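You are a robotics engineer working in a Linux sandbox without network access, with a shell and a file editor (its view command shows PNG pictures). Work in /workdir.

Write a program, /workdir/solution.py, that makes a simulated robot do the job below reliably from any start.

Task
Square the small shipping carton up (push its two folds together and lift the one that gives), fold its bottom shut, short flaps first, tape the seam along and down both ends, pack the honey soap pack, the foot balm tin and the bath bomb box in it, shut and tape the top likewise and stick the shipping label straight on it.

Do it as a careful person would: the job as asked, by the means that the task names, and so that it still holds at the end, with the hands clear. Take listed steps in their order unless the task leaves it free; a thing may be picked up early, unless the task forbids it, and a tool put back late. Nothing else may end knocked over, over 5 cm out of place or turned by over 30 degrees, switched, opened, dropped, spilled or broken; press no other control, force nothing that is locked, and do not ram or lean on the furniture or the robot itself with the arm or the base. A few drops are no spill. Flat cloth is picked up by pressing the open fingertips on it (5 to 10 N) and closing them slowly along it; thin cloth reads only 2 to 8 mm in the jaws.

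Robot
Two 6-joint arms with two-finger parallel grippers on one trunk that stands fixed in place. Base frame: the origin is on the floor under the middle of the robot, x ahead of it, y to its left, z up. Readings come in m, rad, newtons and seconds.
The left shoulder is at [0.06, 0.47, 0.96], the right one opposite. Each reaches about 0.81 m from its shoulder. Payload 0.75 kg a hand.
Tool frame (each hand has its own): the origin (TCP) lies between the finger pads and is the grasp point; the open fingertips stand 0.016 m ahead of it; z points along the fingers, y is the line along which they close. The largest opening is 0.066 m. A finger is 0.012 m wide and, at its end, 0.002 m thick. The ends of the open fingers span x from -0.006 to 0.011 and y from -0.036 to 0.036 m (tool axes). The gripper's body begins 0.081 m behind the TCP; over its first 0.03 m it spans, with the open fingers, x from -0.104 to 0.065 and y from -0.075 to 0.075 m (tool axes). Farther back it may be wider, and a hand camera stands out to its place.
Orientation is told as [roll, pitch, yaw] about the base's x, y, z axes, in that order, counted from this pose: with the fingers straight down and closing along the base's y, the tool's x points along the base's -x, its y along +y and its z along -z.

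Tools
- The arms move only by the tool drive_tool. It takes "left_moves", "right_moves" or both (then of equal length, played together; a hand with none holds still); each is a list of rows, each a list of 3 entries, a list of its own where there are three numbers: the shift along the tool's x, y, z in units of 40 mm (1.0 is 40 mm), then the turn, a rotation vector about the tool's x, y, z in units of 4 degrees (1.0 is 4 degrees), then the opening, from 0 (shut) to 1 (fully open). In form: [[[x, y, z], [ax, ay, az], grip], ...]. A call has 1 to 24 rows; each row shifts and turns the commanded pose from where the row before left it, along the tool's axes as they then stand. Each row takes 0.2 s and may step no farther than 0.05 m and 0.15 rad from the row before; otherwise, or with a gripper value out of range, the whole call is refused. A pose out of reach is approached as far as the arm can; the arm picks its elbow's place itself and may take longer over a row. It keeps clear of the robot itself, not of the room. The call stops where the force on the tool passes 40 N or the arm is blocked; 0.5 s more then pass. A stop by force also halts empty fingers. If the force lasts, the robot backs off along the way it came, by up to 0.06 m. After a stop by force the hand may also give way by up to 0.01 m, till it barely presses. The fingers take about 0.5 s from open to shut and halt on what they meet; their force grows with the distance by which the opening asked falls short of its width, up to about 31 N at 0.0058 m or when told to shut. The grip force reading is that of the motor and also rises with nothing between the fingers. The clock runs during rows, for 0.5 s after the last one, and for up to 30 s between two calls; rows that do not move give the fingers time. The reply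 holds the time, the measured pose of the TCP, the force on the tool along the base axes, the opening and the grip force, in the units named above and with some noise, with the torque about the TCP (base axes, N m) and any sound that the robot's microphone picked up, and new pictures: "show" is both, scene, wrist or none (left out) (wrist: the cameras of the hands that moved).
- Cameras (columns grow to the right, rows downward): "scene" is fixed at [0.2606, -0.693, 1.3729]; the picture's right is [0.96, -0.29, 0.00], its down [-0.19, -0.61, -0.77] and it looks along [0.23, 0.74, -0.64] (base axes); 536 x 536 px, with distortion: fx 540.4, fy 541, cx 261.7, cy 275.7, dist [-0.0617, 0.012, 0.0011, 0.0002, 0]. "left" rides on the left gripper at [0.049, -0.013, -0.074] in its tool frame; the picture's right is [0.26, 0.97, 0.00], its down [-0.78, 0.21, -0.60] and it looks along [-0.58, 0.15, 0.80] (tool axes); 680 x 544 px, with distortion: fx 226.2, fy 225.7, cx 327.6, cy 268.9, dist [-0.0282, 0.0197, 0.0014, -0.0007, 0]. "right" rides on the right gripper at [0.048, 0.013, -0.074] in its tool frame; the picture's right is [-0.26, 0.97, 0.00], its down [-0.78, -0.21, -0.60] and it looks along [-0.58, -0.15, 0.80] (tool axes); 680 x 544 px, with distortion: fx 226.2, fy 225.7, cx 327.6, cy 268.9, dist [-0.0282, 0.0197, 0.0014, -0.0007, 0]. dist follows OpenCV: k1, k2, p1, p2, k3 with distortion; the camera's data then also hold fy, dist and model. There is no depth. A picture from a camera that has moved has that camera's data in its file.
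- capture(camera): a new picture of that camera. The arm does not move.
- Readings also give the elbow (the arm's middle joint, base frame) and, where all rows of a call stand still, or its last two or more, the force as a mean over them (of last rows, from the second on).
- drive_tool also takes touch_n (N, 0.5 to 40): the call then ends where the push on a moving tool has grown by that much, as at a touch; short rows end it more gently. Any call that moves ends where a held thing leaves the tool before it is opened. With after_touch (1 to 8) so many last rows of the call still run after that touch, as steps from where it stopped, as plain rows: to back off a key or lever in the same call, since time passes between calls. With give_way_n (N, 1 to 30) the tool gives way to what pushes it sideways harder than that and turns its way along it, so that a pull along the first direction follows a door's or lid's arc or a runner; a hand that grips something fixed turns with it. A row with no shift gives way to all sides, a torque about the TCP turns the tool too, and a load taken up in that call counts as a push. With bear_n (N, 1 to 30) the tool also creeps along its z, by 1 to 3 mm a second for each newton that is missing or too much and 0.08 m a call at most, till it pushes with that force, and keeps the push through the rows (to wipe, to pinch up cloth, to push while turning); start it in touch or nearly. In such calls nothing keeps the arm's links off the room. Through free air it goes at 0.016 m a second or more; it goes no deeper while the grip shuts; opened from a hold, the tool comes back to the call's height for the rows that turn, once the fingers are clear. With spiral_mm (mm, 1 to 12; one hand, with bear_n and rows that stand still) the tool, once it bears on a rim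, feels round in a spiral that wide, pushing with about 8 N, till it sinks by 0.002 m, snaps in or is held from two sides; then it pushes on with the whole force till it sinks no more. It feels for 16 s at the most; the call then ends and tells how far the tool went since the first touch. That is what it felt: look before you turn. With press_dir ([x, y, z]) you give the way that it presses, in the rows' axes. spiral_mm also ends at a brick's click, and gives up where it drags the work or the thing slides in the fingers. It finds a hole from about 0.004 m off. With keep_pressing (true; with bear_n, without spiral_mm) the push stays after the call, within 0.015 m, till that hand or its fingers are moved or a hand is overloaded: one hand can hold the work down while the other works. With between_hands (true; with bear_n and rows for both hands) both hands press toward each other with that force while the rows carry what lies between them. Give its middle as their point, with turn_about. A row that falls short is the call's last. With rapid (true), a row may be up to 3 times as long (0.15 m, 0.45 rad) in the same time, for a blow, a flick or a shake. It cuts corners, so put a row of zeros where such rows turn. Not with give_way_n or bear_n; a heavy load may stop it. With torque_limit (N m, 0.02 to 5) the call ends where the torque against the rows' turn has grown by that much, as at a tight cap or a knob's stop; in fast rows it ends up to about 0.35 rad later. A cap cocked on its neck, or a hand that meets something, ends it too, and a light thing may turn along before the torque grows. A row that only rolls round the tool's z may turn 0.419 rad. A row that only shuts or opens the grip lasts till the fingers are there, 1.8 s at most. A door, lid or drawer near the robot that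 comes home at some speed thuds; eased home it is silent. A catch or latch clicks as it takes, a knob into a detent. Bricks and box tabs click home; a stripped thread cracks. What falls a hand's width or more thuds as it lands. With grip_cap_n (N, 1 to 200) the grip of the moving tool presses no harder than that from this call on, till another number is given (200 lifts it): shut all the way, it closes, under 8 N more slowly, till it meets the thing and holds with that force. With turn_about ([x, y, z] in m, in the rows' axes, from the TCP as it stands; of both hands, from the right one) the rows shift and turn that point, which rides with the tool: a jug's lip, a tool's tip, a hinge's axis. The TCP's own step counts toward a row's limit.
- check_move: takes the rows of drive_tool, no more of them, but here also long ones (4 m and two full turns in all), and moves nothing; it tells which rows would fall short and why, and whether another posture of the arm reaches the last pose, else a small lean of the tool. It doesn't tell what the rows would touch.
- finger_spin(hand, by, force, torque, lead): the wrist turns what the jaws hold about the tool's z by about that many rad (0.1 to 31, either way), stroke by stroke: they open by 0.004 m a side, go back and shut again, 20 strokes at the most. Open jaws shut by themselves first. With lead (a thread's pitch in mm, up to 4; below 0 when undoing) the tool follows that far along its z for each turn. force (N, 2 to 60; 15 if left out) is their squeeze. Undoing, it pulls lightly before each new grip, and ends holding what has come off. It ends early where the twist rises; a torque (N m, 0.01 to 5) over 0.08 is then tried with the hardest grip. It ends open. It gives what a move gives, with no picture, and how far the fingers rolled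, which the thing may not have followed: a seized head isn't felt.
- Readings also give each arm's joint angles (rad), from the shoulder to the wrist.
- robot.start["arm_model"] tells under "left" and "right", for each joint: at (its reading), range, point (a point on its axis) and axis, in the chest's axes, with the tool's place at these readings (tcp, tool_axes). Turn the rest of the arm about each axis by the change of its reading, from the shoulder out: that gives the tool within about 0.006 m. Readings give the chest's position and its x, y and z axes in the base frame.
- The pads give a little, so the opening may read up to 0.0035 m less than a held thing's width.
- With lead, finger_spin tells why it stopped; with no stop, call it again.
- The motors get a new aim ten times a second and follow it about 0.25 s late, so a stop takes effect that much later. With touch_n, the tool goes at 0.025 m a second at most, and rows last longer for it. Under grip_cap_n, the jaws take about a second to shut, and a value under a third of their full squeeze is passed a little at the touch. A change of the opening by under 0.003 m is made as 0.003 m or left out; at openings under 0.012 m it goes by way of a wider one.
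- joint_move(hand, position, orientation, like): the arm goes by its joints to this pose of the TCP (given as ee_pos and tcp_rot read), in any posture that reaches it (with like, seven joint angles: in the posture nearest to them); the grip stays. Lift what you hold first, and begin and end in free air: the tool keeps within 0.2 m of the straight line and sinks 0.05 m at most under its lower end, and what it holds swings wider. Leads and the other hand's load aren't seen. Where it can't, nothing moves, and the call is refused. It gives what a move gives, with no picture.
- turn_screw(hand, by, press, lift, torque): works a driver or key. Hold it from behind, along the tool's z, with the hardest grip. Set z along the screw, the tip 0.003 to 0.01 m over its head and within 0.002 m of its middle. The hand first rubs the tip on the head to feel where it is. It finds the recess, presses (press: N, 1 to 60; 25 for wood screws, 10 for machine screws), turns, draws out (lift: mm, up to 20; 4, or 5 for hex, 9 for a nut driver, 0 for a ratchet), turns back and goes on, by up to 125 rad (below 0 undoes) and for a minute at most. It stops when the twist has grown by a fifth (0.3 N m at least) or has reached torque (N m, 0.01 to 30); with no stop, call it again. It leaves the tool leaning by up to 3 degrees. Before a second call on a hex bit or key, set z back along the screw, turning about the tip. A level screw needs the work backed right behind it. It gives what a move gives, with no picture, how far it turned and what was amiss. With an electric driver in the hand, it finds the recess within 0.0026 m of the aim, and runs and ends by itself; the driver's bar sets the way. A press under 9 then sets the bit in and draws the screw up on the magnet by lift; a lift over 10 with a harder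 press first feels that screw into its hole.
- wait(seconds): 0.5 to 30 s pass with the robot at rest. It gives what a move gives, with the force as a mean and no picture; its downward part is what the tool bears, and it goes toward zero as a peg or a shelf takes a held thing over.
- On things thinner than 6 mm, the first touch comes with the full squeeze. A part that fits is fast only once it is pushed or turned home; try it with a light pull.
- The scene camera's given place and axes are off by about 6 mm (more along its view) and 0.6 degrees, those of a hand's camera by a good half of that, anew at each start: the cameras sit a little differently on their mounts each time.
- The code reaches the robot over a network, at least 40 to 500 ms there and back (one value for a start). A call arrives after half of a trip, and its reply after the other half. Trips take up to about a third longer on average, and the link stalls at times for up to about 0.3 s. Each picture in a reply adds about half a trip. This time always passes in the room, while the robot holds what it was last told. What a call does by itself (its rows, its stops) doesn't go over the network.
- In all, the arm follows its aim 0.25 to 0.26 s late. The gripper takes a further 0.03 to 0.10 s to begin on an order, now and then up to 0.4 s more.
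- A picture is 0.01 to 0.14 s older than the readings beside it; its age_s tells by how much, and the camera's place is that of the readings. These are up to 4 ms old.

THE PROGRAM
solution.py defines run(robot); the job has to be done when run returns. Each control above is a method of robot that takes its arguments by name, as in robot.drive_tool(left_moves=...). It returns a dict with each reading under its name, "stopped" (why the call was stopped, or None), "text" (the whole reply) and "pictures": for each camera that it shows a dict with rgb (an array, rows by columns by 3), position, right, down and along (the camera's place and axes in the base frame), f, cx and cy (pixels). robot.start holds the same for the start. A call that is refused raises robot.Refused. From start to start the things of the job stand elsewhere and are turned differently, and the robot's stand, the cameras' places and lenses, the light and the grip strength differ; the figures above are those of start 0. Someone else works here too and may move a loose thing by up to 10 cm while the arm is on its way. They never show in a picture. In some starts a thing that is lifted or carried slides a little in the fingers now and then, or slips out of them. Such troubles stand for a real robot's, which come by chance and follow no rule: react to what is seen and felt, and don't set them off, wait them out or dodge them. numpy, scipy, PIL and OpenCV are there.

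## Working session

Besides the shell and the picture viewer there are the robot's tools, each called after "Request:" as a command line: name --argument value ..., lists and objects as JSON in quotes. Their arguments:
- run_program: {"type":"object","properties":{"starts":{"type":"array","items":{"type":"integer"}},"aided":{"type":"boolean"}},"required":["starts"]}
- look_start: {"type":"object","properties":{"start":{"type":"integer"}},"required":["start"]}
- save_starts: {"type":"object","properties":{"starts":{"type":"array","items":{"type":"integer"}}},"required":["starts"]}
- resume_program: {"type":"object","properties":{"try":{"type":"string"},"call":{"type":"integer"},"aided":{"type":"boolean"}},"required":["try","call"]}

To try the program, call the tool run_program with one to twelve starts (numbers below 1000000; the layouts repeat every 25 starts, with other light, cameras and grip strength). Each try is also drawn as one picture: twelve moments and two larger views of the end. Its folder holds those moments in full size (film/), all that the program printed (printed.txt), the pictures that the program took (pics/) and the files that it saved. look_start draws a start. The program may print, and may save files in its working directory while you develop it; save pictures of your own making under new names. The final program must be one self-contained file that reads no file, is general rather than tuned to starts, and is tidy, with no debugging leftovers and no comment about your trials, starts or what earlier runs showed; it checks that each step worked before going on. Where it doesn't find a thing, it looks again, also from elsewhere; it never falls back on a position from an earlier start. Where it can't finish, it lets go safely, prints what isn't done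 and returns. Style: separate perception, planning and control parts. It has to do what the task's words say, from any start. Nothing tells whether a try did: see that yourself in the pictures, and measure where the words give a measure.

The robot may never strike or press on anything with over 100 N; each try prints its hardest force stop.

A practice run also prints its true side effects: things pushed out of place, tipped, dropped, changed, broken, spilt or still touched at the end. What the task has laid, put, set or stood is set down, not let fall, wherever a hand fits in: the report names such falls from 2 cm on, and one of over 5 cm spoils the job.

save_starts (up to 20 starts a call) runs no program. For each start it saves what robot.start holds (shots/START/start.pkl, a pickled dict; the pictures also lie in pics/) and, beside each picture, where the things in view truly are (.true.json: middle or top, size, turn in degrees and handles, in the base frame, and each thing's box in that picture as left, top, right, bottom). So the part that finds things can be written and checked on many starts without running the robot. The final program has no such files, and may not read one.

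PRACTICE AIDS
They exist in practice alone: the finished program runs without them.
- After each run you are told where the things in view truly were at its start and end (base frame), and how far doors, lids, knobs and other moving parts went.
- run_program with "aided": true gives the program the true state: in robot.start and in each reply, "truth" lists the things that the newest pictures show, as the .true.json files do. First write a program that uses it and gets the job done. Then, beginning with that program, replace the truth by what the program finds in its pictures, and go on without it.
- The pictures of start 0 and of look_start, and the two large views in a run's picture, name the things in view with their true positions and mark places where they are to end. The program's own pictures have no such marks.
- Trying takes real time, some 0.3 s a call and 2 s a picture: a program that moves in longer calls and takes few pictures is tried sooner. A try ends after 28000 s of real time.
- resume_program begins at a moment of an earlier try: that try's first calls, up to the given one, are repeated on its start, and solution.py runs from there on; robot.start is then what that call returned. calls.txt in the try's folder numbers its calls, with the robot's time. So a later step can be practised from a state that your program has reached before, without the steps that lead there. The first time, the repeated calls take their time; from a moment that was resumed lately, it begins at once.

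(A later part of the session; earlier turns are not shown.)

```bash
cd /workdir; cat src/g_job.py
```

```text
from f_work import *

# ======================================================================
# The job, step by step
# ======================================================================

SQUARE = 68
ATTEMPTS = 5
OPENING_FORCES = (19, 22, 25, 16, 25)
RIPS_ON_AN_END = 2
EMPTY = 0.012
LYING_AZIMUTHS = (-110, -100, -90, -80, -70, -60)
SEALING_AZIMUTHS = (-20, -28, -36, -44, -52)


class Job(Worker):
    """Each step starts from what is known of the things, so that it can be taken up again after a failure."""

    def __init__(self, robot):
        super().__init__(robot)
        self.gun_home = self.arrangement = None

    def square_up(self):
        for force in OPENING_FORCES:
            if self.carton.flat:
                self.bring(lambda carton: self.plan.squaring(carton, self.folding_station), LYING_AZIMUTHS)
                stroke = self.ready("carton", self.plan.opening)
                with self.changing(self.carton.bent(0, 20), self.carton.bent(0, 40)):
                    self.open_out(stroke, force)
            elif self.carton.fold < SQUARE:
                stroke = self.ready("carton", self.plan.bending)
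                slid = self.carton.at(self.carton.p - 0.025 * self.carton.R[:, 0])
                with self.changing(slid.bent(0, 90), self.carton.bent(0, 65), self.carton.bent(0, 40)):
                    self.bend(stroke)
            else:
                return
        raise Failed("the carton does not stay open")

    def open_out(self, stroke, force):
        """Push the two folds together, and lift the far one."""
        self.follow(stroke, 1, step=0.006)
        found = self.control.press(left=-10 * Z, right=-13 * Z)
        _, _, outside, *way = (pose.but(found["right"]) for pose in opening_way(self.carton, force))
        self.control.follow(step=0.008, hold=1, right=outside)
        self.control.follow(step=0.008, right=way, left=bracing(stop_pose(self.carton, 70).but(found["left"]), way))
        self.control.follow(left=stroke.partner.way[0], right=way[-1].but(0.04 * Z))

    def bend(self, stroke):
        """Open the carton far beyond square, so that it springs back to square."""
        carton = self.carton
        half, square, beyond = bending_ways(carton)
        self.follow(stroke, 1, step=0.006)
        found = self.control.press(left=-8 * Z)["left"]
        stop, *leaving = (pose.but(found) for pose in stop_leaving_way(carton))
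        first = stop_pose(carton, 70).but(found) if carton.fold < 45 else stop
        self.control.follow(step=0.01, right=half[2:], left=bracing(first, half[2:]))
        self.control.follow(step=0.01, angle=0.15, right=square, left=bracing(stop, square))
        found = self.control.press(0.008, right=beyond[0].push - square[-1].push)["right"]
        self.control.follow(left=leaving)
        self.control.follow(step=0.008, right=[pose.but(found) for pose in beyond])

    def stand_up(self):
        """Stand the squared carton on its top flaps."""
        def standing_up(carton):
            return self.plan.standing_up(carton, self.folding_station)

        for _ in range(3):
            if self.carton.R[2, 2] > 0.9:
                return
            if standing_up(self.carton).room <= 0:
                self.bring(lambda carton: iter([standing_up(carton)]), LYING_AZIMUTHS)
            stroke = self.ready("carton", standing_up)
            with self.changing(stroke.places[-1]):
                self.lug(stroke)
        raise Failed("the carton does not stand")

    def fold_short_flaps(self):
        for _ in range(6):
            sides = [side for side in (NEAR, FAR) if self.carton.flap(side) < LEVEL]
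            if not sides:
                return
            self.bring(self.plan.short_flaps, FOLDING_AZIMUTHS)
            if len(sides) == 2 and abs(self.carton.fold - 90) > 3:
                stroke = self.ready("carton", self.plan.truing)
                with self.changing(stroke.places[-1].bent(0, 90)):
                    self.lug(stroke)
            else:
                stroke = self.ready("carton", lambda carton: self.plan.short_flap(carton, sides[0]))
                with self.changing(self.carton.folded(sides[0], 90)):
                    self.hook(stroke)
                self.note(self.carton.folded(sides[0], short_flap_angle(self.carton, sides[0], self.views)))
        raise Failed("the short flaps do not stay down")

    def crease(self, hand, way, braced=True):
        """Push a flap over; the other hand holds against it."""
        brace = {OTHER[hand]: bracing(self.arm[OTHER[hand]].pose, way)} if braced else {}
        self.control.steer(unit((way[3].tip - way[0].tip) * (1, 1, 0)), **{hand: way}, **brace)
        self.control.follow(step=0.008, **{one: poses[-1] for one, poses in {hand: way, **brace}.items()})

    def hook(self, stroke):
        hand, brace = stroke.hand, stroke.partner
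        self.pinch(brace)
        grip = self.arm[brace.hand].pose
        self.crease(hand, stroke.way[1:])
        self.control.wait(4)
        back = [pose.but(push=(0, 0, 0)) for pose in stroke.way[-2::-1]]
        self.control.follow(**{hand: back, brace.hand: bracing(grip, back)})
        self.control.grip(**{brace.hand: PINCH_OPENING})
        self.control.follow(**{brace.hand: brace.way[0]})

    def fold_long_flaps(self):
        for _ in range(3):
            if self.carton.shut:
                return
            self.bring(self.plan.sealing, SEALING_AZIMUTHS)
            stroke = self.ready("carton", self.plan.long_flaps)
            with self.changing(*(self.carton.folded(sides, AJAR) for sides in ([RIGHT, LEFT], RIGHT, LEFT))):
                self.fork(stroke.partner.partner, stroke.partner, stroke)
        raise Failed("the long flaps do not stay down")

    def fork(self, pinch, first, second):
        """Fold one long flap and then the other, and keep both down for a while."""
        if pinch:
            self.pinch(pinch)
        self.crease(first.hand, first.way[1:], braced=pinch is not None)
        self.control.press(0.006, **{first.hand: -8 * Z})
        if pinch:
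            self.control.grip(left=PINCH_OPENING)
            self.control.follow(left=pinch.way[0])
        self.busy.add(first.hand)
        self.begin(second)
        self.crease(second.hand, second.way[1:])
        self.control.press(0.006, **{second.hand: -6 * Z})
        self.control.wait(4)
        self.busy.clear()
        self.control.follow(step=0.01, **{one.hand: one.way[-1].back(0.08).but(push=(0, 0, 0)) for one in (first, second)})

    def fetch_gun(self):
        arm, (_, grip, high) = self.arm["right"], self.ready(GUN.name, self.plan.fetching).way
        self.gun_home = self.gun_home or self.world.things[GUN.name]
        self.control.follow(step=0.01, right=grip)
        self.control.grip(right=0.0)
        self.check_grip("right", GUN_HANDLE)
        self.held["right"], self.way_back["right"] = self.plan.gun, self.plan.fetching(self.gun_home)
        arm.load = GUN_HALF_LIFTED
        self.control.follow(step=0.01, right=grip.but(0.08 * Z, 0.0))
        arm.load = GUN_LIFTED
        self.control.follow(step=0.012, right=high.but(width=0.0))
        self.check_grip("right", GUN_HANDLE)

    def stow_gun(self):
        """See to it that the gun lies where it was first taken from, also if it has slipped out of the hand."""
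        for _ in range(3):
            if "right" in self.held:
                self.put_back("right")
            gun = self.note(confirm(self.gun_home, self.look(*CAMERAS)) or self.find(self.gun_home))
            if np.linalg.norm(gun.blocks() - self.gun_home.blocks(), axis=-1).max() < 0.04:
                return
            self.fetch_gun()
        raise Failed("the tape gun is not in its place")

    def sight_gun(self):
        """Bring the gun upright to the carton's far end, and see how it hangs in the hand."""
        for _ in range(3):
            gun, stroke = self.plan.gun, self.plan.taping(self.carton.folded(range(4), 90))
            self.make_way(stroke)
            self.begin(stroke)
            self.busy, hand = {"right"}, self.arm["right"].now
            self.held["right"] = self.plan.gun = gun_in_view(gun, hand, self.watch(gun.carried(ORIGIN, hand).p + 0.04 * Z))
            if self.plan.room_for(self.carton, self.plan.sealing) <= 0:
                raise Failed("the seam is out of reach as the tape gun hangs")
            if np.linalg.norm(self.plan.gun.p - gun.p) < 0.02:
                return
        raise Failed("the tape gun does not stay put in the hand")

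    def set_roller(self, leg):
        """Bring the roller onto the card for a leg of the taping stroke; the way over which it is to roll."""
        coming, rolling = tape_ways(self.carton, self.held["right"])[leg]
        self.control.follow(step=0.012, right=coming)
        self.control.press(0.035, right=rolling[0].push)
        way = unit(rolling[0].push)
        found = way * ((self.arm["right"].pose.p - rolling[0].p) @ way)
        gun = self.held["right"]
        self.held["right"] = gun.at(gun.p - found @ rolling[0].R)
        return [pose.but(found) for pose in rolling]

    def roll_end(self, leg):
        """Roll the tape onto an end wall; until it has been heard to unwind far enough, go over it again and harder."""
        before = self.control.rips
        way = self.set_roller(leg)
        for harder, poses in ((1.0, way), (1.3, way[::-1] + way)):
            self.control.follow(step=0.005, right=[pose.but(push=harder * pose.push) for pose in poses])
            if self.control.rips - before >= RIPS_ON_AN_END:
                return

    def tape(self):
        """Hold the long flaps shut, and roll the tape up the far end, along the seam and down the near end."""
        self.bring(self.plan.sealing, SEALING_AZIMUTHS)
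        self.fetch_gun()
        self.sight_gun()
        hold = self.ready("carton", self.plan.hold)
        self.follow(hold, slice(1, None), step=0.006)
        self.control.press(0.008, left=-16 * Z)
        self.busy = set(HANDS)
        self.outcomes = (self.carton.folded([RIGHT, LEFT], AJAR),)
        carton = self.find(self.carton.folded(range(4), 90))
        steady = self.plan.steady(carton, self.plan.taping(carton))
        self.roll_end(0)
        top = self.set_roller(1)
        self.control.follow(step=0.007, right=top[:2])
        self.busy = {"right"}
        self.control.follow(left=hold.way[0])
        self.begin(steady)
        self.follow(steady, slice(1, None), step=0.01)
        self.control.press(0.008, left=-12 * Z)
        for pose in top[2:]:
            self.control.follow(step=0.007, right=pose)
        self.roll_end(2)
        self.control.follow(step=0.012, right=tape_ways(carton, self.held["right"])[3][0])
        self.control.follow(left=steady.way[1::-1])
        self.busy.clear()

    def finish_seam(self):
        """Put the gun away and look at the seam; where it is bare, tape it again."""
        for _ in range(3):
            self.stow_gun()
            self.find(self.carton.folded([RIGHT, LEFT], 90), self.carton.folded([RIGHT, LEFT], AJAR))
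            if min(self.carton.flap([RIGHT, LEFT])) > LEVEL and untaped(self.carton, self.views) < 0.35:
                self.gun_home, self.outcomes = None, ()
                return
            self.tape()
        raise Failed("the tape does not lie on the seam")

    def turn_over(self):
        for _ in range(3):
            if not self.carton.shut:
                return
            self.bring(lambda carton: iter([self.plan.turning(carton)]), (-65, -50, -35, -20))
            stroke = self.ready("carton", self.plan.turning)
            with self.changing(stroke.places[-1].upended()):
                self.clamp(stroke)
        raise Failed("the carton does not turn over")

    def splay(self):
        """Bend the long flaps outward, to make room for the hand."""
        for _ in range(3):
            if max(self.carton.flap([RIGHT, LEFT])) < -25:
                return
            self.bring(lambda carton: iter([self.plan.splaying(carton)]), (-60, -45, -30, -15, 0))
            stroke = self.ready("carton", self.plan.splaying)
            with self.changing(self.carton.folded([RIGHT, LEFT], SPLAYED)):
                self.lug(stroke)
        raise Failed("the long flaps do not stay open")

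    def pack_one(self, name):
        def planning(good):
            return self.plan.packing_in(good, self.carton, self.arrangement)

        def packing(carton):
            yield Stroke(self.plan.arranging(carton, self.arrangement))
            yield self.plan.packing_in(self.world.things[name], carton, self.arrangement)

        if planning(self.world.things[name]).room <= 0 and not self.parked(self.world.things[name]):
            self.park(name)
        self.bring(packing, PACKING_AZIMUTHS, self.packing_station)
        good = self.move_good(name, planning)
        from_above = self.look(*HANDS)
        self.find_carton()
        if shows_inside(self.carton, good, from_above + self.views):
            del self.world.things[name]
        else:
            self.find(*good.resting().lies())

    def pack(self):
        self.splay()
        self.arrangement = self.arrangement or self.plan.arrangement(self.packing_station)
        for name in 2 * GOODS_NAMES:
            if name in self.world.things:
                self.pack_one(name)
        if set(GOODS_NAMES) & set(self.world.things):
            raise Failed("not all goods are in the carton")

    def lay_label(self):
        self.world.take_label(self.find(self.world.things[LABEL.name]))
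        self.bring(self.plan.labelling, (-45, -30, -15, 0, -60))
        peel = self.ready(LABEL.name, lambda label: self.plan.peeling(label, self.carton))
        self.control.follow(step=0.008, left=peel.way[1:3])
        self.control.grip(left=0.0)
        self.control.follow(step=0.006, left=[pose.but(width=0.0) for pose in peel.way[3:]])
        self.held["left"] = label_in_hand(self.world.things[LABEL.name], peel.way[2])
        lay = self.plan.laying(self.carton, self.held["left"])
        self.begin(lay)
        self.control.follow(step=0.005, left=lay.way[1:-3])
        self.busy.add("left")
        self.dab(self.plan.dabbing(self.carton, DABS[:1], lay), stay=True)
        self.let_go("left", lay.way[-3].width)
        self.control.follow(step=0.005, left=lay.way[-3:])
        self.busy.clear()
        self.control.follow(right=self.arm["right"].pose.but(0.03 * Z, push=(0, 0, 0)))

    def press_label(self):
        self.rest("left")
        self.dab(self.plan.dabbing(self.carton, DABS))
        label = self.find(label_place(self.carton)).carried(label_place(self.carton), ORIGIN)
        if abs(wrap(azimuth_of(label.R[:, 0]), 180)) > 8 or np.linalg.norm(label.p) > 0.04:
            raise Failed("the label does not lie straight on the carton")

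    def dab(self, stroke, stay=False):
        self.begin(stroke)
        for above, spot in zip(stroke.way[1::3], stroke.way[2::3]):
            self.control.follow(step=0.01, right=[above, spot])
            self.control.press(0.008, right=-8 * Z)
            if not stay:
                self.control.follow(right=above)

    def free_hands(self):
        """Let go of the work, back off from it, and put back what is still held."""
        self.busy.clear()
        self.control.wait(1)
        for hand, arm in self.arm.items():
            if hand not in self.held or arm.width < EMPTY:
                self.let_go(hand, max(arm.pose.width, min(arm.width + 0.02, OPEN)))
            with contextlib.suppress(Failed):
                self.control.follow(**{hand: arm.now.back(0.03).but(0.03 * Z, arm.pose.width)})
        for hand in list(self.held):
            self.put_back(hand)

    def recover(self):
        """After a failure, see where the carton and the things that were in the hands have got to."""
        handled = [self.world.things[thing.name] for thing in self.held.values()]
        self.free_hands()
        if self.plan:
            self.find_carton()
        for thing in handled:
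            if thing.name in GOODS_NAMES and self.arrangement and shows_inside(self.carton, thing, self.views):
                del self.world.things[thing.name]
            else:
                self.find(*thing.lies())

    def withdraw(self):
        self.free_hands()
        self.rest(*HANDS)

    def steps(self):
        closing = [("fold the short flaps", self.fold_short_flaps), ("fold the long flaps", self.fold_long_flaps),
                   ("tape the seam", self.tape), ("put the gun back and check the seam", self.finish_seam)]
        return ([("find the things", self.survey), ("make room", self.clear_table),
                 ("square the carton up", self.square_up), ("stand it up", self.stand_up)]
                + [(words + " of the bottom", step) for words, step in closing]
                + [("turn the carton over", self.turn_over), ("pack the goods", self.pack)]
                + [(words + " of the top", step) for words, step in closing]
                + [("lay the label on the carton", self.lay_label), ("press the label on", self.press_label),
                   ("take the hands away", lambda: self.rest(*HANDS))])

    def attempt(self, words, step):
        """Whether a step comes off, if need be after getting free of a failure."""
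        for attempt in range(ATTEMPTS):
            try:
                if attempt:
                    self.recover()
                step()
                return True
            except (Failed, self.control.robot.Refused) as failure:
                print(f"Trouble in the step '{words}': {failure}")
                if self.plan and "robot's body" in str(failure):
                    self.plan.wariness += 0.006
        return False


def run(robot):
    job = Job(robot)
    steps = job.steps()
    for done, (words, step) in enumerate(steps):
        if not job.attempt(words, step):
            job.attempt("let go", job.withdraw)
            print("Not done: " + "; ".join(words for words, _ in steps[done:]))
            return
    print("The carton is packed, taped and labelled.")
```

```bash
cd /workdir; cat src/f_work.py src/e_ctl.py
```

```text
from e_ctl import *

# ======================================================================
# Seeing, planning and moving together: the means that all steps share
# ======================================================================

UNSEEN = np.array([box((172, 1000), (-1000, 1000), (700, 850)), box((600, 1000), (-800, 300), (700, 1020))])
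CAMERAS = ("scene",) + HANDS
FOLDING_AZIMUTHS = (-25, -35, -45, -55, -65, -75, -85)
PACKING_AZIMUTHS = (-15, -30, -45, -60, -75, -90)


class Worker:
    """Keeps track of the things, of what the hands hold (in tool axes) and of which hands must not be moved."""

    def __init__(self, robot):
        self.control, self.world, self.plan = Control(robot), World(), None
        self.arm = self.control.arm
        self.held, self.way_back, self.busy, self.unparked = {}, {}, set(), set(GOODS_NAMES)
        self.folding_station = self.packing_station = self.views = None
        self.outcomes = ()

    @property
    def carton(self):
        return self.world.carton

    def note(self, thing):
        self.world.things[thing.name] = thing
        return thing

    def arm_space(self, hand):
        """The blocks of an arm and of what it holds."""
        load = self.held[hand].carried(ORIGIN, self.arm[hand].now).bulk() if hand in self.held else NOTHING
        return np.concatenate([self.arm[hand].blocks(), load])

    def on_table(self):
        away = {LABEL.name} | {thing.name for thing in self.held.values()}
        return np.concatenate([thing.bulk() for name, thing in self.world.things.items() if name not in away])

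    def travel(self, hand, q):
        """Swing an arm through free air to a posture; the other arm gives way if it is idle."""
        arm, other = self.arm[hand], OTHER[hand]
        held = self.held[hand].bulk() if hand in self.held else NOTHING
        if other not in self.busy and clearance(sweep(arm.linkage, q, q, OPEN, held), self.arm_space(other)) < 0.015:
            self.rest(other)
        room = [UNSEEN, TRUNK[:1]] if self.plan is None else [TABLE_TOP, self.plan.fixed, self.on_table()]
        for posture in route(arm.linkage, arm.aim, q, arm.pose.width, np.concatenate(room + [self.arm_space(other)]), held):
            self.control.swing(hand, posture)

    def rest(self, *hands):
        for hand in hands:
            if np.abs(self.arm[hand].aim - REST).max() > 0.01:
                self.travel(hand, REST)

    def look(self, *cameras):
        self.control.wait(0.5)
        arms = np.concatenate([arm.blocks() for arm in self.arm.values()])
        return [self.world.view(arms, camera, *self.control.picture(camera)) for camera in cameras]

    def looks_around(self, hands):
        """Views from one survey posture after another."""
        for q in SURVEY:
            for hand in hands:
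                self.travel(hand, q)
                yield from self.look(hand)
                self.rest(hand) if self.plan else None

    def survey(self):
        """Look at the table from many sides, to correct the arms and cameras and to find everything."""
        self.rest(*HANDS)
        views = self.look(*CAMERAS)
        for hand in HANDS:
            views += self.looks_around([hand])
            self.rest(hand)
        missing = self.world.survey(views)
        if missing:
            raise Failed("not found: " + ", ".join(missing))
        self.plan = Planner(self.world)
        for hand in HANDS:
            self.arm[hand].calibrate(self.plan.linkage[hand])
        self.choose_stations()

    def choose_stations(self):
        """Where the carton is to stand for its short flaps and for packing, once the goods are out of the way."""
        cleared = copy.copy(self.world)
        cleared.things = {name: thing for name, thing in self.world.things.items() if name not in GOODS_NAMES}
        plan, tube = Planner(cleared), Carton().bent(0, 90).standing(np.array([0.39, -0.02]), -50)
        self.folding_station = plan.station(tube, plan.short_flaps, FOLDING_AZIMUTHS)[0]
        open_box = self.folding_station.folded(range(4), 90).upended().folded([RIGHT, LEFT], SPLAYED)
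        self.packing_station = plan.station(open_box.placed(self.folding_station.middle, -50), plan.packing, PACKING_AZIMUTHS)[0]

    def watch(self, point):
        """Views of a point from the scene camera and from both hands, the idle ones brought up to it."""
        for hand in HANDS:
            if hand not in self.busy and hand not in self.held:
                stroke = self.plan.watch(hand, point, np.concatenate([self.on_table(), self.arm_space(OTHER[hand])]))
                if stroke.room > 0:
                    self.begin(stroke, settle=False)
        return self.look(*CAMERAS)

    def find(self, *guesses):
        """A thing that is expected in one of these states, looked for from more and more places."""
        views = self.watch(self.note(guesses[0]).middle)
        more = self.looks_around([hand for hand in HANDS if hand not in self.busy and hand not in self.held])
        while (found := locate(guesses, views)) is None:
            added = list(itertools.islice(more, 2))
            if not added:
                raise Failed(f"the {guesses[0].name} is not to be found")
            views += added
        self.views = views
        return self.note(found)

    def find_carton(self):
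        self.find(*self.outcomes, self.carton)
        self.outcomes = ()

    @contextlib.contextmanager
    def changing(self, *outcomes):
        """Work that should leave the carton in one of these states, the likeliest first; a look tells in which."""
        self.outcomes = outcomes
        yield
        self.find_carton()

    def begin(self, stroke, settle=True):
        """Bring the hands to where a stroke and its partner begin."""
        if stroke.way is None:
            raise Failed("the work is out of reach")
        if stroke.partner is not None and stroke.partner.hand not in self.busy:
            self.begin(stroke.partner)
            if stroke.partner.partner is not None:
                return
        hand, arm, start = stroke.hand, self.arm[stroke.hand], stroke.way[0]
        if np.abs(arm.aim - stroke.postures[0]).max() > 0.15 or not arm.known:
            self.travel(hand, stroke.postures[0])
        self.control.follow(**{hand: start.but(width=arm.pose.width if hand in self.held else None)})
        if settle:
            self.control.settle(hand)

    def make_way(self, stroke):
        """Get an idle arm out of the space that a stroke needs."""
        if stroke.room <= 0:
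            raise Failed("the work is out of reach")
        self.rest(*(hand for hand in HANDS if hand not in stroke.hands | self.busy
                    and clearance(self.arm_space(hand), stroke.swept) < 0.025))

    def ready(self, name, planning):
        """Bring the hands to the start of a stroke on a thing, and correct the stroke by a look from there."""
        for _ in range(4):
            thing = self.world.things[name]
            stroke = planning(thing)
            self.make_way(stroke)
            self.begin(stroke)
            seen = confirm(thing, self.look(*CAMERAS))
            if seen is None:
                self.find(*thing.lies())
            elif (stroke := planning(self.note(seen))).room > 0:
                self.begin(stroke)
                return stroke
        raise Failed(f"the {name} does not stay in reach")

    def follow(self, stroke, part, **options):
        """Take a hand along a part of its stroke, and its partner along the same part."""
        self.control.follow(**{one.hand: one.way[part] for one in (stroke, stroke.partner) if one}, **options)

    def take(self, name, planning):
        """Grip one of the goods and lift it; the stroke that goes on from there."""
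        stroke = self.ready(name, planning)
        hand, (_, grip, lifted) = stroke.hand, stroke.way[:3]
        self.control.follow(step=0.01, **{hand: grip})
        self.control.grip(**{hand: 0.0})
        self.check_grip(hand, lifted.width - 0.004)
        self.held[hand], self.way_back[hand] = stroke.places[0].carried(grip, ORIGIN), stroke
        self.arm[hand].load = GOODS_WEIGHT, np.zeros(3)
        return stroke

    def check_grip(self, hand, width):
        if abs(self.arm[hand].width - width) > 0.007:
            raise Failed(f"the {hand} hand does not hold what it should")

    def let_go(self, hand, width):
        self.control.grip(**{hand: width})
        self.held.pop(hand, None)
        self.arm[hand].load = None

    def put_back(self, hand):
        """Lower what a hand holds onto the place that it was taken from."""
        arm, stroke = self.arm[hand], self.way_back[hand]
        above, grip, high = stroke.way[:3]
        self.travel(hand, stroke.postures[2])
        self.control.settle(hand)
        self.control.follow(**{hand: grip.toward(high, 0.5).but(width=0.0)})
        arm.load = min(arm.load, GUN_HALF_LIFTED, key=lambda load: load[0])
        self.control.follow(step=0.008, **{hand: grip.but(0.004 * Z, 0.0)})
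        arm.load = None
        self.let_go(hand, grip.width)
        self.control.follow(**{hand: above.but(0.04 * Z)})

    def move_good(self, name, planning):
        stroke = self.take(name, planning)
        hand, way = stroke.hand, stroke.way
        self.control.follow(**{hand: [pose.but(width=0.0) for pose in way[2:-2]]})
        self.check_grip(hand, way[-1].width - 0.004)
        self.control.settle(hand)
        self.control.follow(step=0.01, **{hand: way[-2].but(width=0.0)})
        self.let_go(hand, way[-1].width + 0.003)
        self.control.follow(**{hand: way[-1].but(width=way[-1].width + 0.003)})
        return self.note(stroke.places[-1])

    def parking(self, good):
        return self.plan.parking(good, self.packing_station, self.unparked)

    def parked(self, good):
        """Whether one of the goods lies beside the carton's stations, where it can be packed from."""
        station = self.packing_station
        return (good.p[1] > station.middle[1] + 0.18
                and self.plan.packing_in(good, station, self.plan.arrangement(station), self.unparked).room > ENOUGH / 2)

    def park(self, name):
        """Put one of the goods aside on the table."""
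        for _ in range(3):
            if self.parked(self.find(*self.move_good(name, self.parking).resting().lies())):
                return

    def clear_table(self):
        """Put the goods aside, the leftmost first, unless they lie as well where they are."""
        for good in sorted((thing for name, thing in self.world.things.items() if name in GOODS_NAMES), key=lambda one: -one.p[1]):
            stroke = self.parking(good)
            if stroke.room > 0 and not (self.parked(good) and np.linalg.norm(good.p[:2] - ASIDE) <
                                        np.linalg.norm(stroke.places[-1].p[:2] - ASIDE) + 0.04):
                self.park(good.name)
            self.unparked.discard(good.name)

    def pinch(self, *strokes):
        """Close the hands on the flaps that they stand over."""
        self.control.follow(step=0.01, **{stroke.hand: stroke.way[1] for stroke in strokes})
        self.control.grip(**{stroke.hand: 0.0 for stroke in strokes})

    def lug(self, stroke):
        """Move the carton, or its flaps, by one pinch or by two."""
        strokes = [one for one in (stroke, stroke.partner) if one]
        self.pinch(*strokes)
        self.control.follow(step=0.012, angle=0.06, hold=2,
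                            **{one.hand: [pose.but(width=0.0) for pose in one.way[2:-1]] for one in strokes})
        self.control.grip(**{one.hand: PINCH_OPENING for one in strokes})
        self.follow(stroke, -1)

    def drag(self, stroke):
        hand, way = stroke.hand, stroke.way
        self.control.follow(step=0.01, **{hand: way[1]})
        found = self.control.press(**{hand: -7 * Z})[hand]
        pull = 3 * (way[-2].p - way[1].p) / max(0.02, np.linalg.norm(way[-2].p - way[1].p))
        self.control.follow(step=0.01, **{hand: [pose.but(found, push=pull - 7 * Z) for pose in way[2:-1]]})
        self.control.follow(**{hand: self.arm[hand].now.but(0.05 * Z, 0.0)})

    def clamp(self, stroke):
        """Move the shut carton between the two hands."""
        self.follow(stroke, slice(1, 3), step=0.008, hold=2)
        self.follow(stroke, slice(3, -2), step=0.012, angle=0.07, hold=1)
        self.follow(stroke, slice(-2, None), step=0.01)

    def bring(self, work, azimuths, goal=None):
        """Move the carton until a piece of work can be done where it is, by way of a goal if one is given."""
        for attempt in range(9):
            room = self.plan.room_for(self.carton, work)
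            arrived = goal is not None and apart(spot_of(self.carton), spot_of(goal)) < 0.012
            if room > (0.0 if arrived or attempt > 4 else ENOUGH):
                return
            if goal is None or arrived:
                goal, most = self.plan.station(self.carton, work, azimuths)
                if most <= max(room + 0.002, 0.0):
                    break
            stroke = self.ready("carton", lambda carton: self.plan.moving(carton, carton.placed(goal.middle, goal.azimuth)))
            with self.changing(stroke.places[-1]):
                (self.drag if self.carton.flat else self.clamp if self.carton.shut else self.lug)(stroke)
        if self.plan.room_for(self.carton, work) <= 0:
            raise Failed("the carton cannot be brought into reach")
from d_plan import *

# ======================================================================
# Control: soft arms with friction, driven by compensated joint aims
# ======================================================================

STIFFNESS = np.array([80.0, 240.0, 250.0, 72.0, 180.0, 31.0])
FRICTION = np.array([0.22, 0.15, 0.3, 0.15, 0.1, 0.3]) * DEG
FRICTION_PER_LOAD = np.array([0.0, 0.075, 0.03, 0.0, 0.0, 0.0]) * DEG
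SAG_PER_LOAD = np.array([0.0, 0.14, 0.16, 0.0, 0.0, 0.0]) * DEG
LINK_WEIGHTS = (9.8, 9.0, 4.9)
SETTLED = np.array([0.15, 0.15, 0.25, 0.4, 0.4, 0.6]) * DEG
GIVE = 0.002
ROWS_PER_CALL = 24

# What a hand bears: the weight (N), and where it acts in tool axes.
GUN_HALF_LIFTED = 2.0, np.array([0.05, 0.0, 0.0])
GUN_LIFTED = 4.5, np.array([0.065, 0.0, 0.05])
GOODS_WEIGHT = 0.8


def joint_torques(points, lines, force, at):
    return (lines * np.cross(at - points, force)).sum(1)


class Arm:
    """One arm: where it is meant to be, and the command that keeps it there."""

    def __init__(self, hand, reading):
        self.hand = hand
        self.linkage = self.drawing = Linkage(hand)
        self.load = None
        self.read(reading)
        self.rest_here(OPEN)

    def read(self, reading):
        self.q = np.delete(reading[self.hand + "_joint angles"], 2)
        self.width = reading[self.hand + "_grip_width"]
        self.force = np.array(reading[self.hand + "_ft_force"])

    def rest_here(self, width):
        self.aim, self.pose = self.q.copy(), self.now.but(width=width)
        self.sense, self.trim = np.zeros(6), np.zeros(6)
        self.sent, self.known = self.drawing.forward(self.q), False

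    def calibrate(self, linkage):
        self.linkage = linkage
        self.pose = linkage.forward(self.aim).but(width=self.pose.width)

    @property
    def now(self):
        return self.linkage.forward(self.q).but(width=self.width)

    @property
    def lag(self):
        return self.pose.p - self.now.p

    def blocks(self):
        return arm_blocks(self.linkage, self.q, self.width)

    def give(self, way):
        """How far the hand yields along a direction to each newton."""
        points, lines, p, _ = self.linkage.chain(self.aim)
        return (joint_torques(points, lines, way, p) ** 2 / STIFFNESS).sum()

    def command(self):
        """The pose to command so that the arm comes to rest at its aim and pushes as asked, and its joint angles."""
        points, lines, p, R = self.linkage.chain(self.aim)
        masses = (points[2], points[3], p - 0.11 * R[:, 2])
        own = sum(joint_torques(points, lines, -w * Z, at) * (np.arange(6) < n)
                  for w, at, n in zip(LINK_WEIGHTS, masses, (2, 3, 6)))
        outer = joint_torques(points, lines, -self.pose.push, p)
        if self.load is not None:
            outer += joint_torques(points, lines, -self.load[0] * Z, p + R @ self.load[1])
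        friction = FRICTION + FRICTION_PER_LOAD * np.abs(own + outer)
        q = self.aim - SAG_PER_LOAD * own - outer / STIFFNESS + self.sense * friction + self.trim
        return self.drawing.forward(q), q

    def advance(self, pose, q):
        step = q - self.aim
        self.sense = np.clip(self.sense + step / (0.15 * DEG), -1, 1)
        self.trim = self.trim * np.exp(-np.abs(step[:3]).sum() / 0.5)
        self.aim, self.pose = q, pose

    def row(self, pose):
        """Advance the aim to a nearby pose; the drive_tool row that does so."""
        q = self.linkage.nearest(pose, self.aim)
        if q is None or np.abs(q - self.aim).max() > 1.2:
            raise Failed(f"the {self.hand} hand cannot reach {pose.p.round(3)}")
        self.advance(pose, q)
        wanted, sent = self.command()[0], self.sent
        shift, twist = (wanted.p - sent.p) @ sent.R, turn_vector(sent.R.T @ wanted.R)
        f = min(1.0, 0.049 / (np.linalg.norm(shift) + 1e-9), 0.148 / (np.linalg.norm(twist) + 1e-9))
        self.sent = Pose(sent.p + sent.R @ shift * f, sent.R @ turn(twist * f))
        return [(shift * f / 0.04).tolist(), (twist * f / DEG / 4).tolist(), float(np.clip(pose.width / OPEN, 0, 1))]

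    def correct(self):
        """Shift the command by what the joints lack; whether any did."""
        lack = self.aim - self.q
        off = np.abs(lack) > SETTLED
        self.trim = self.trim + lack * off * np.where(lack * self.sense < 0, 0.6, 1.0)
        self.sense = np.where(off, np.sign(lack), self.sense)
        return off.any()


class Control:
    """Moves the two hands through poses."""

    def __init__(self, robot):
        self.robot = robot
        self.arm = {hand: Arm(hand, robot.start) for hand in HANDS}
        self.rips = 0

    def take(self, reading, hands):
        for arm in self.arm.values():
            arm.read(reading)
        self.rips += str(reading.get("heard")).count("rip")
        trouble = reading["stopped"] or "".join(re.findall(".*out of reach.*", reading["text"]))
        if trouble:
            for hand in hands:
                self.arm[hand].rest_here(self.arm[hand].pose.width)
            raise Failed("a move was stopped: " + trouble)

    def follow(self, step=0.02, angle=0.1, hold=0, **ways):
        """Take the hands through equally many poses in straight pieces, and stay for so many rows."""
        paths = {hand: [self.arm[hand].pose] for hand in ways}
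        for poses in zip(*(way if isinstance(way, list) else [way] for way in ways.values())):
            pieces = [(path, path[-1], pose) for path, pose in zip(paths.values(), poses)]
            count = max(1, *(int(np.ceil(size - 1e-6)) for _, a, b in pieces for size in (
                (np.linalg.norm(b.p - a.p) + GIVE * np.linalg.norm(b.push - a.push)) / step,
                np.linalg.norm(turn_vector(a.R.T @ b.R)) / angle)))
            for path, a, b in pieces:
                path += [a.toward(b, (i + 1) / count) for i in range(count)]
        self.drive({hand: path[1:] + hold * path[-1:] for hand, path in paths.items()})

    def drive(self, paths):
        """Send a row for each pose. Where a call ends because card has passed from between open fingers, go on."""
        before = {hand: copy.copy(self.arm[hand]) for hand in paths}
        try:
            rows = {hand: [self.arm[hand].row(pose) for pose in path] for hand, path in paths.items()}
        except Failed:
            for hand, arm in before.items():
                vars(self.arm[hand]).update(vars(arm))
            raise
        for first in range(0, max(map(len, rows.values())), ROWS_PER_CALL):
            reading = self.robot.drive_tool(**{hand + "_moves": moves[first:first + ROWS_PER_CALL] for hand, moves in rows.items()})
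            try:
                self.take(reading, paths)
            except Failed as failure:
                left = re.search(r"row (\d+) \((left|right) hand\): the held thing left", str(failure))
                if not left or left[2] not in paths or paths[left[2]][first + int(left[1]) - 1].width == 0:
                    raise
                return self.drive({hand: path[first + int(left[1]):] or path[-1:] for hand, path in paths.items()})

    def steer(self, way, **ways):
        """Follow poses against a resistance along a direction, and push more or less so that the hands keep to them."""
        before = np.array([self.arm[hand].lag @ way for hand in ways])
        extra = np.zeros(len(ways))
        for poses in zip(*ways.values()):
            for _ in range(2):
                self.follow(step=0.008, hold=1, **{hand: pose.but(push=pose.push + more * way)
                                                   for hand, pose, more in zip(ways, poses, extra)})
                late = [self.arm[hand].lag @ way for hand in ways] - before
                extra = np.clip(extra + 0.8 * late / [self.arm[hand].give(way) for hand in ways], -5, 5)
                if np.abs(late).max() < 0.004:
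                    break
            if any(abs(self.arm[hand].lag[2]) > 0.018 for hand in ways):
                raise Failed("a hand has met something on its way")

    def grip(self, **widths):
        self.follow(hold=3, **{hand: self.arm[hand].pose.but(width=width) for hand, width in widths.items()})

    def settle(self, *hands):
        """In free air, work off what sag and friction have left."""
        for _ in range(2):
            late = {hand: self.arm[hand].pose for hand in hands if self.arm[hand].correct()}
            if late:
                self.follow(hold=1, **late)

    def press(self, way_on=0.015, **pushes):
        """Go on along each added push until the hand bears on something with it, by way_on at most; how far each went."""
        starts = {hand: self.arm[hand].pose for hand in pushes}
        gone = dict.fromkeys(pushes, 0.0)
        for _ in range(5):
            self.follow(step=0.008, hold=1, **{hand: starts[hand].but(gone[hand] * unit(push), push=starts[hand].push + push)
                                               for hand, push in pushes.items()})
            wanted = {hand: min(gone[hand] - self.arm[hand].lag @ unit(push), way_on) for hand, push in pushes.items()}
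            if all(abs(wanted[hand] - gone[hand]) < 0.001 for hand in pushes):
                break
            gone = wanted
        return {hand: self.arm[hand].pose.p - starts[hand].p for hand in pushes}

    def wait(self, seconds):
        self.take(self.robot.wait(seconds=seconds), ())

    def swing(self, hand, q):
        """Go by the joints, through free air; this also tells the robot's command afresh. If it refuses, go by rows."""
        arm = self.arm[hand]
        before = copy.copy(arm)
        arm.trim = np.zeros(6)
        arm.advance(arm.linkage.forward(q).but(width=arm.pose.width), q)
        arm.sent, command = arm.command()
        try:
            reading = self.robot.joint_move(
                hand=hand, position=arm.sent.p.tolist(), like=np.insert(command, 2, 0.0).tolist(),
                orientation=Rotation.from_matrix(arm.sent.R @ FINGERS_DOWN).as_euler("xyz").tolist())
        except self.robot.Refused:
            vars(arm).update(vars(before))
            self.glide(hand, q)
        else:
            arm.known = True
            self.take(reading, [hand])

    def glide(self, hand, q):
        arm = self.arm[hand]
        postures = np.linspace(arm.aim, q, 2 + int(np.abs(q - arm.aim).max() / 0.07))[1:]
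        self.follow(step=0.03, hold=2, **{hand: [arm.linkage.forward(one).but(width=arm.pose.width) for one in postures]})
        if np.abs(arm.q - q).max() > 0.3:
            arm.rest_here(arm.pose.width)
            raise Failed(f"the {hand} arm has taken another posture than planned")

    def picture(self, camera):
        """A new picture, and the joint readings of the arm that carries its camera."""
        picture = self.robot.capture(camera=camera)["pictures"][camera]
        return picture, self.arm[camera].q.copy() if camera in HANDS else None
```

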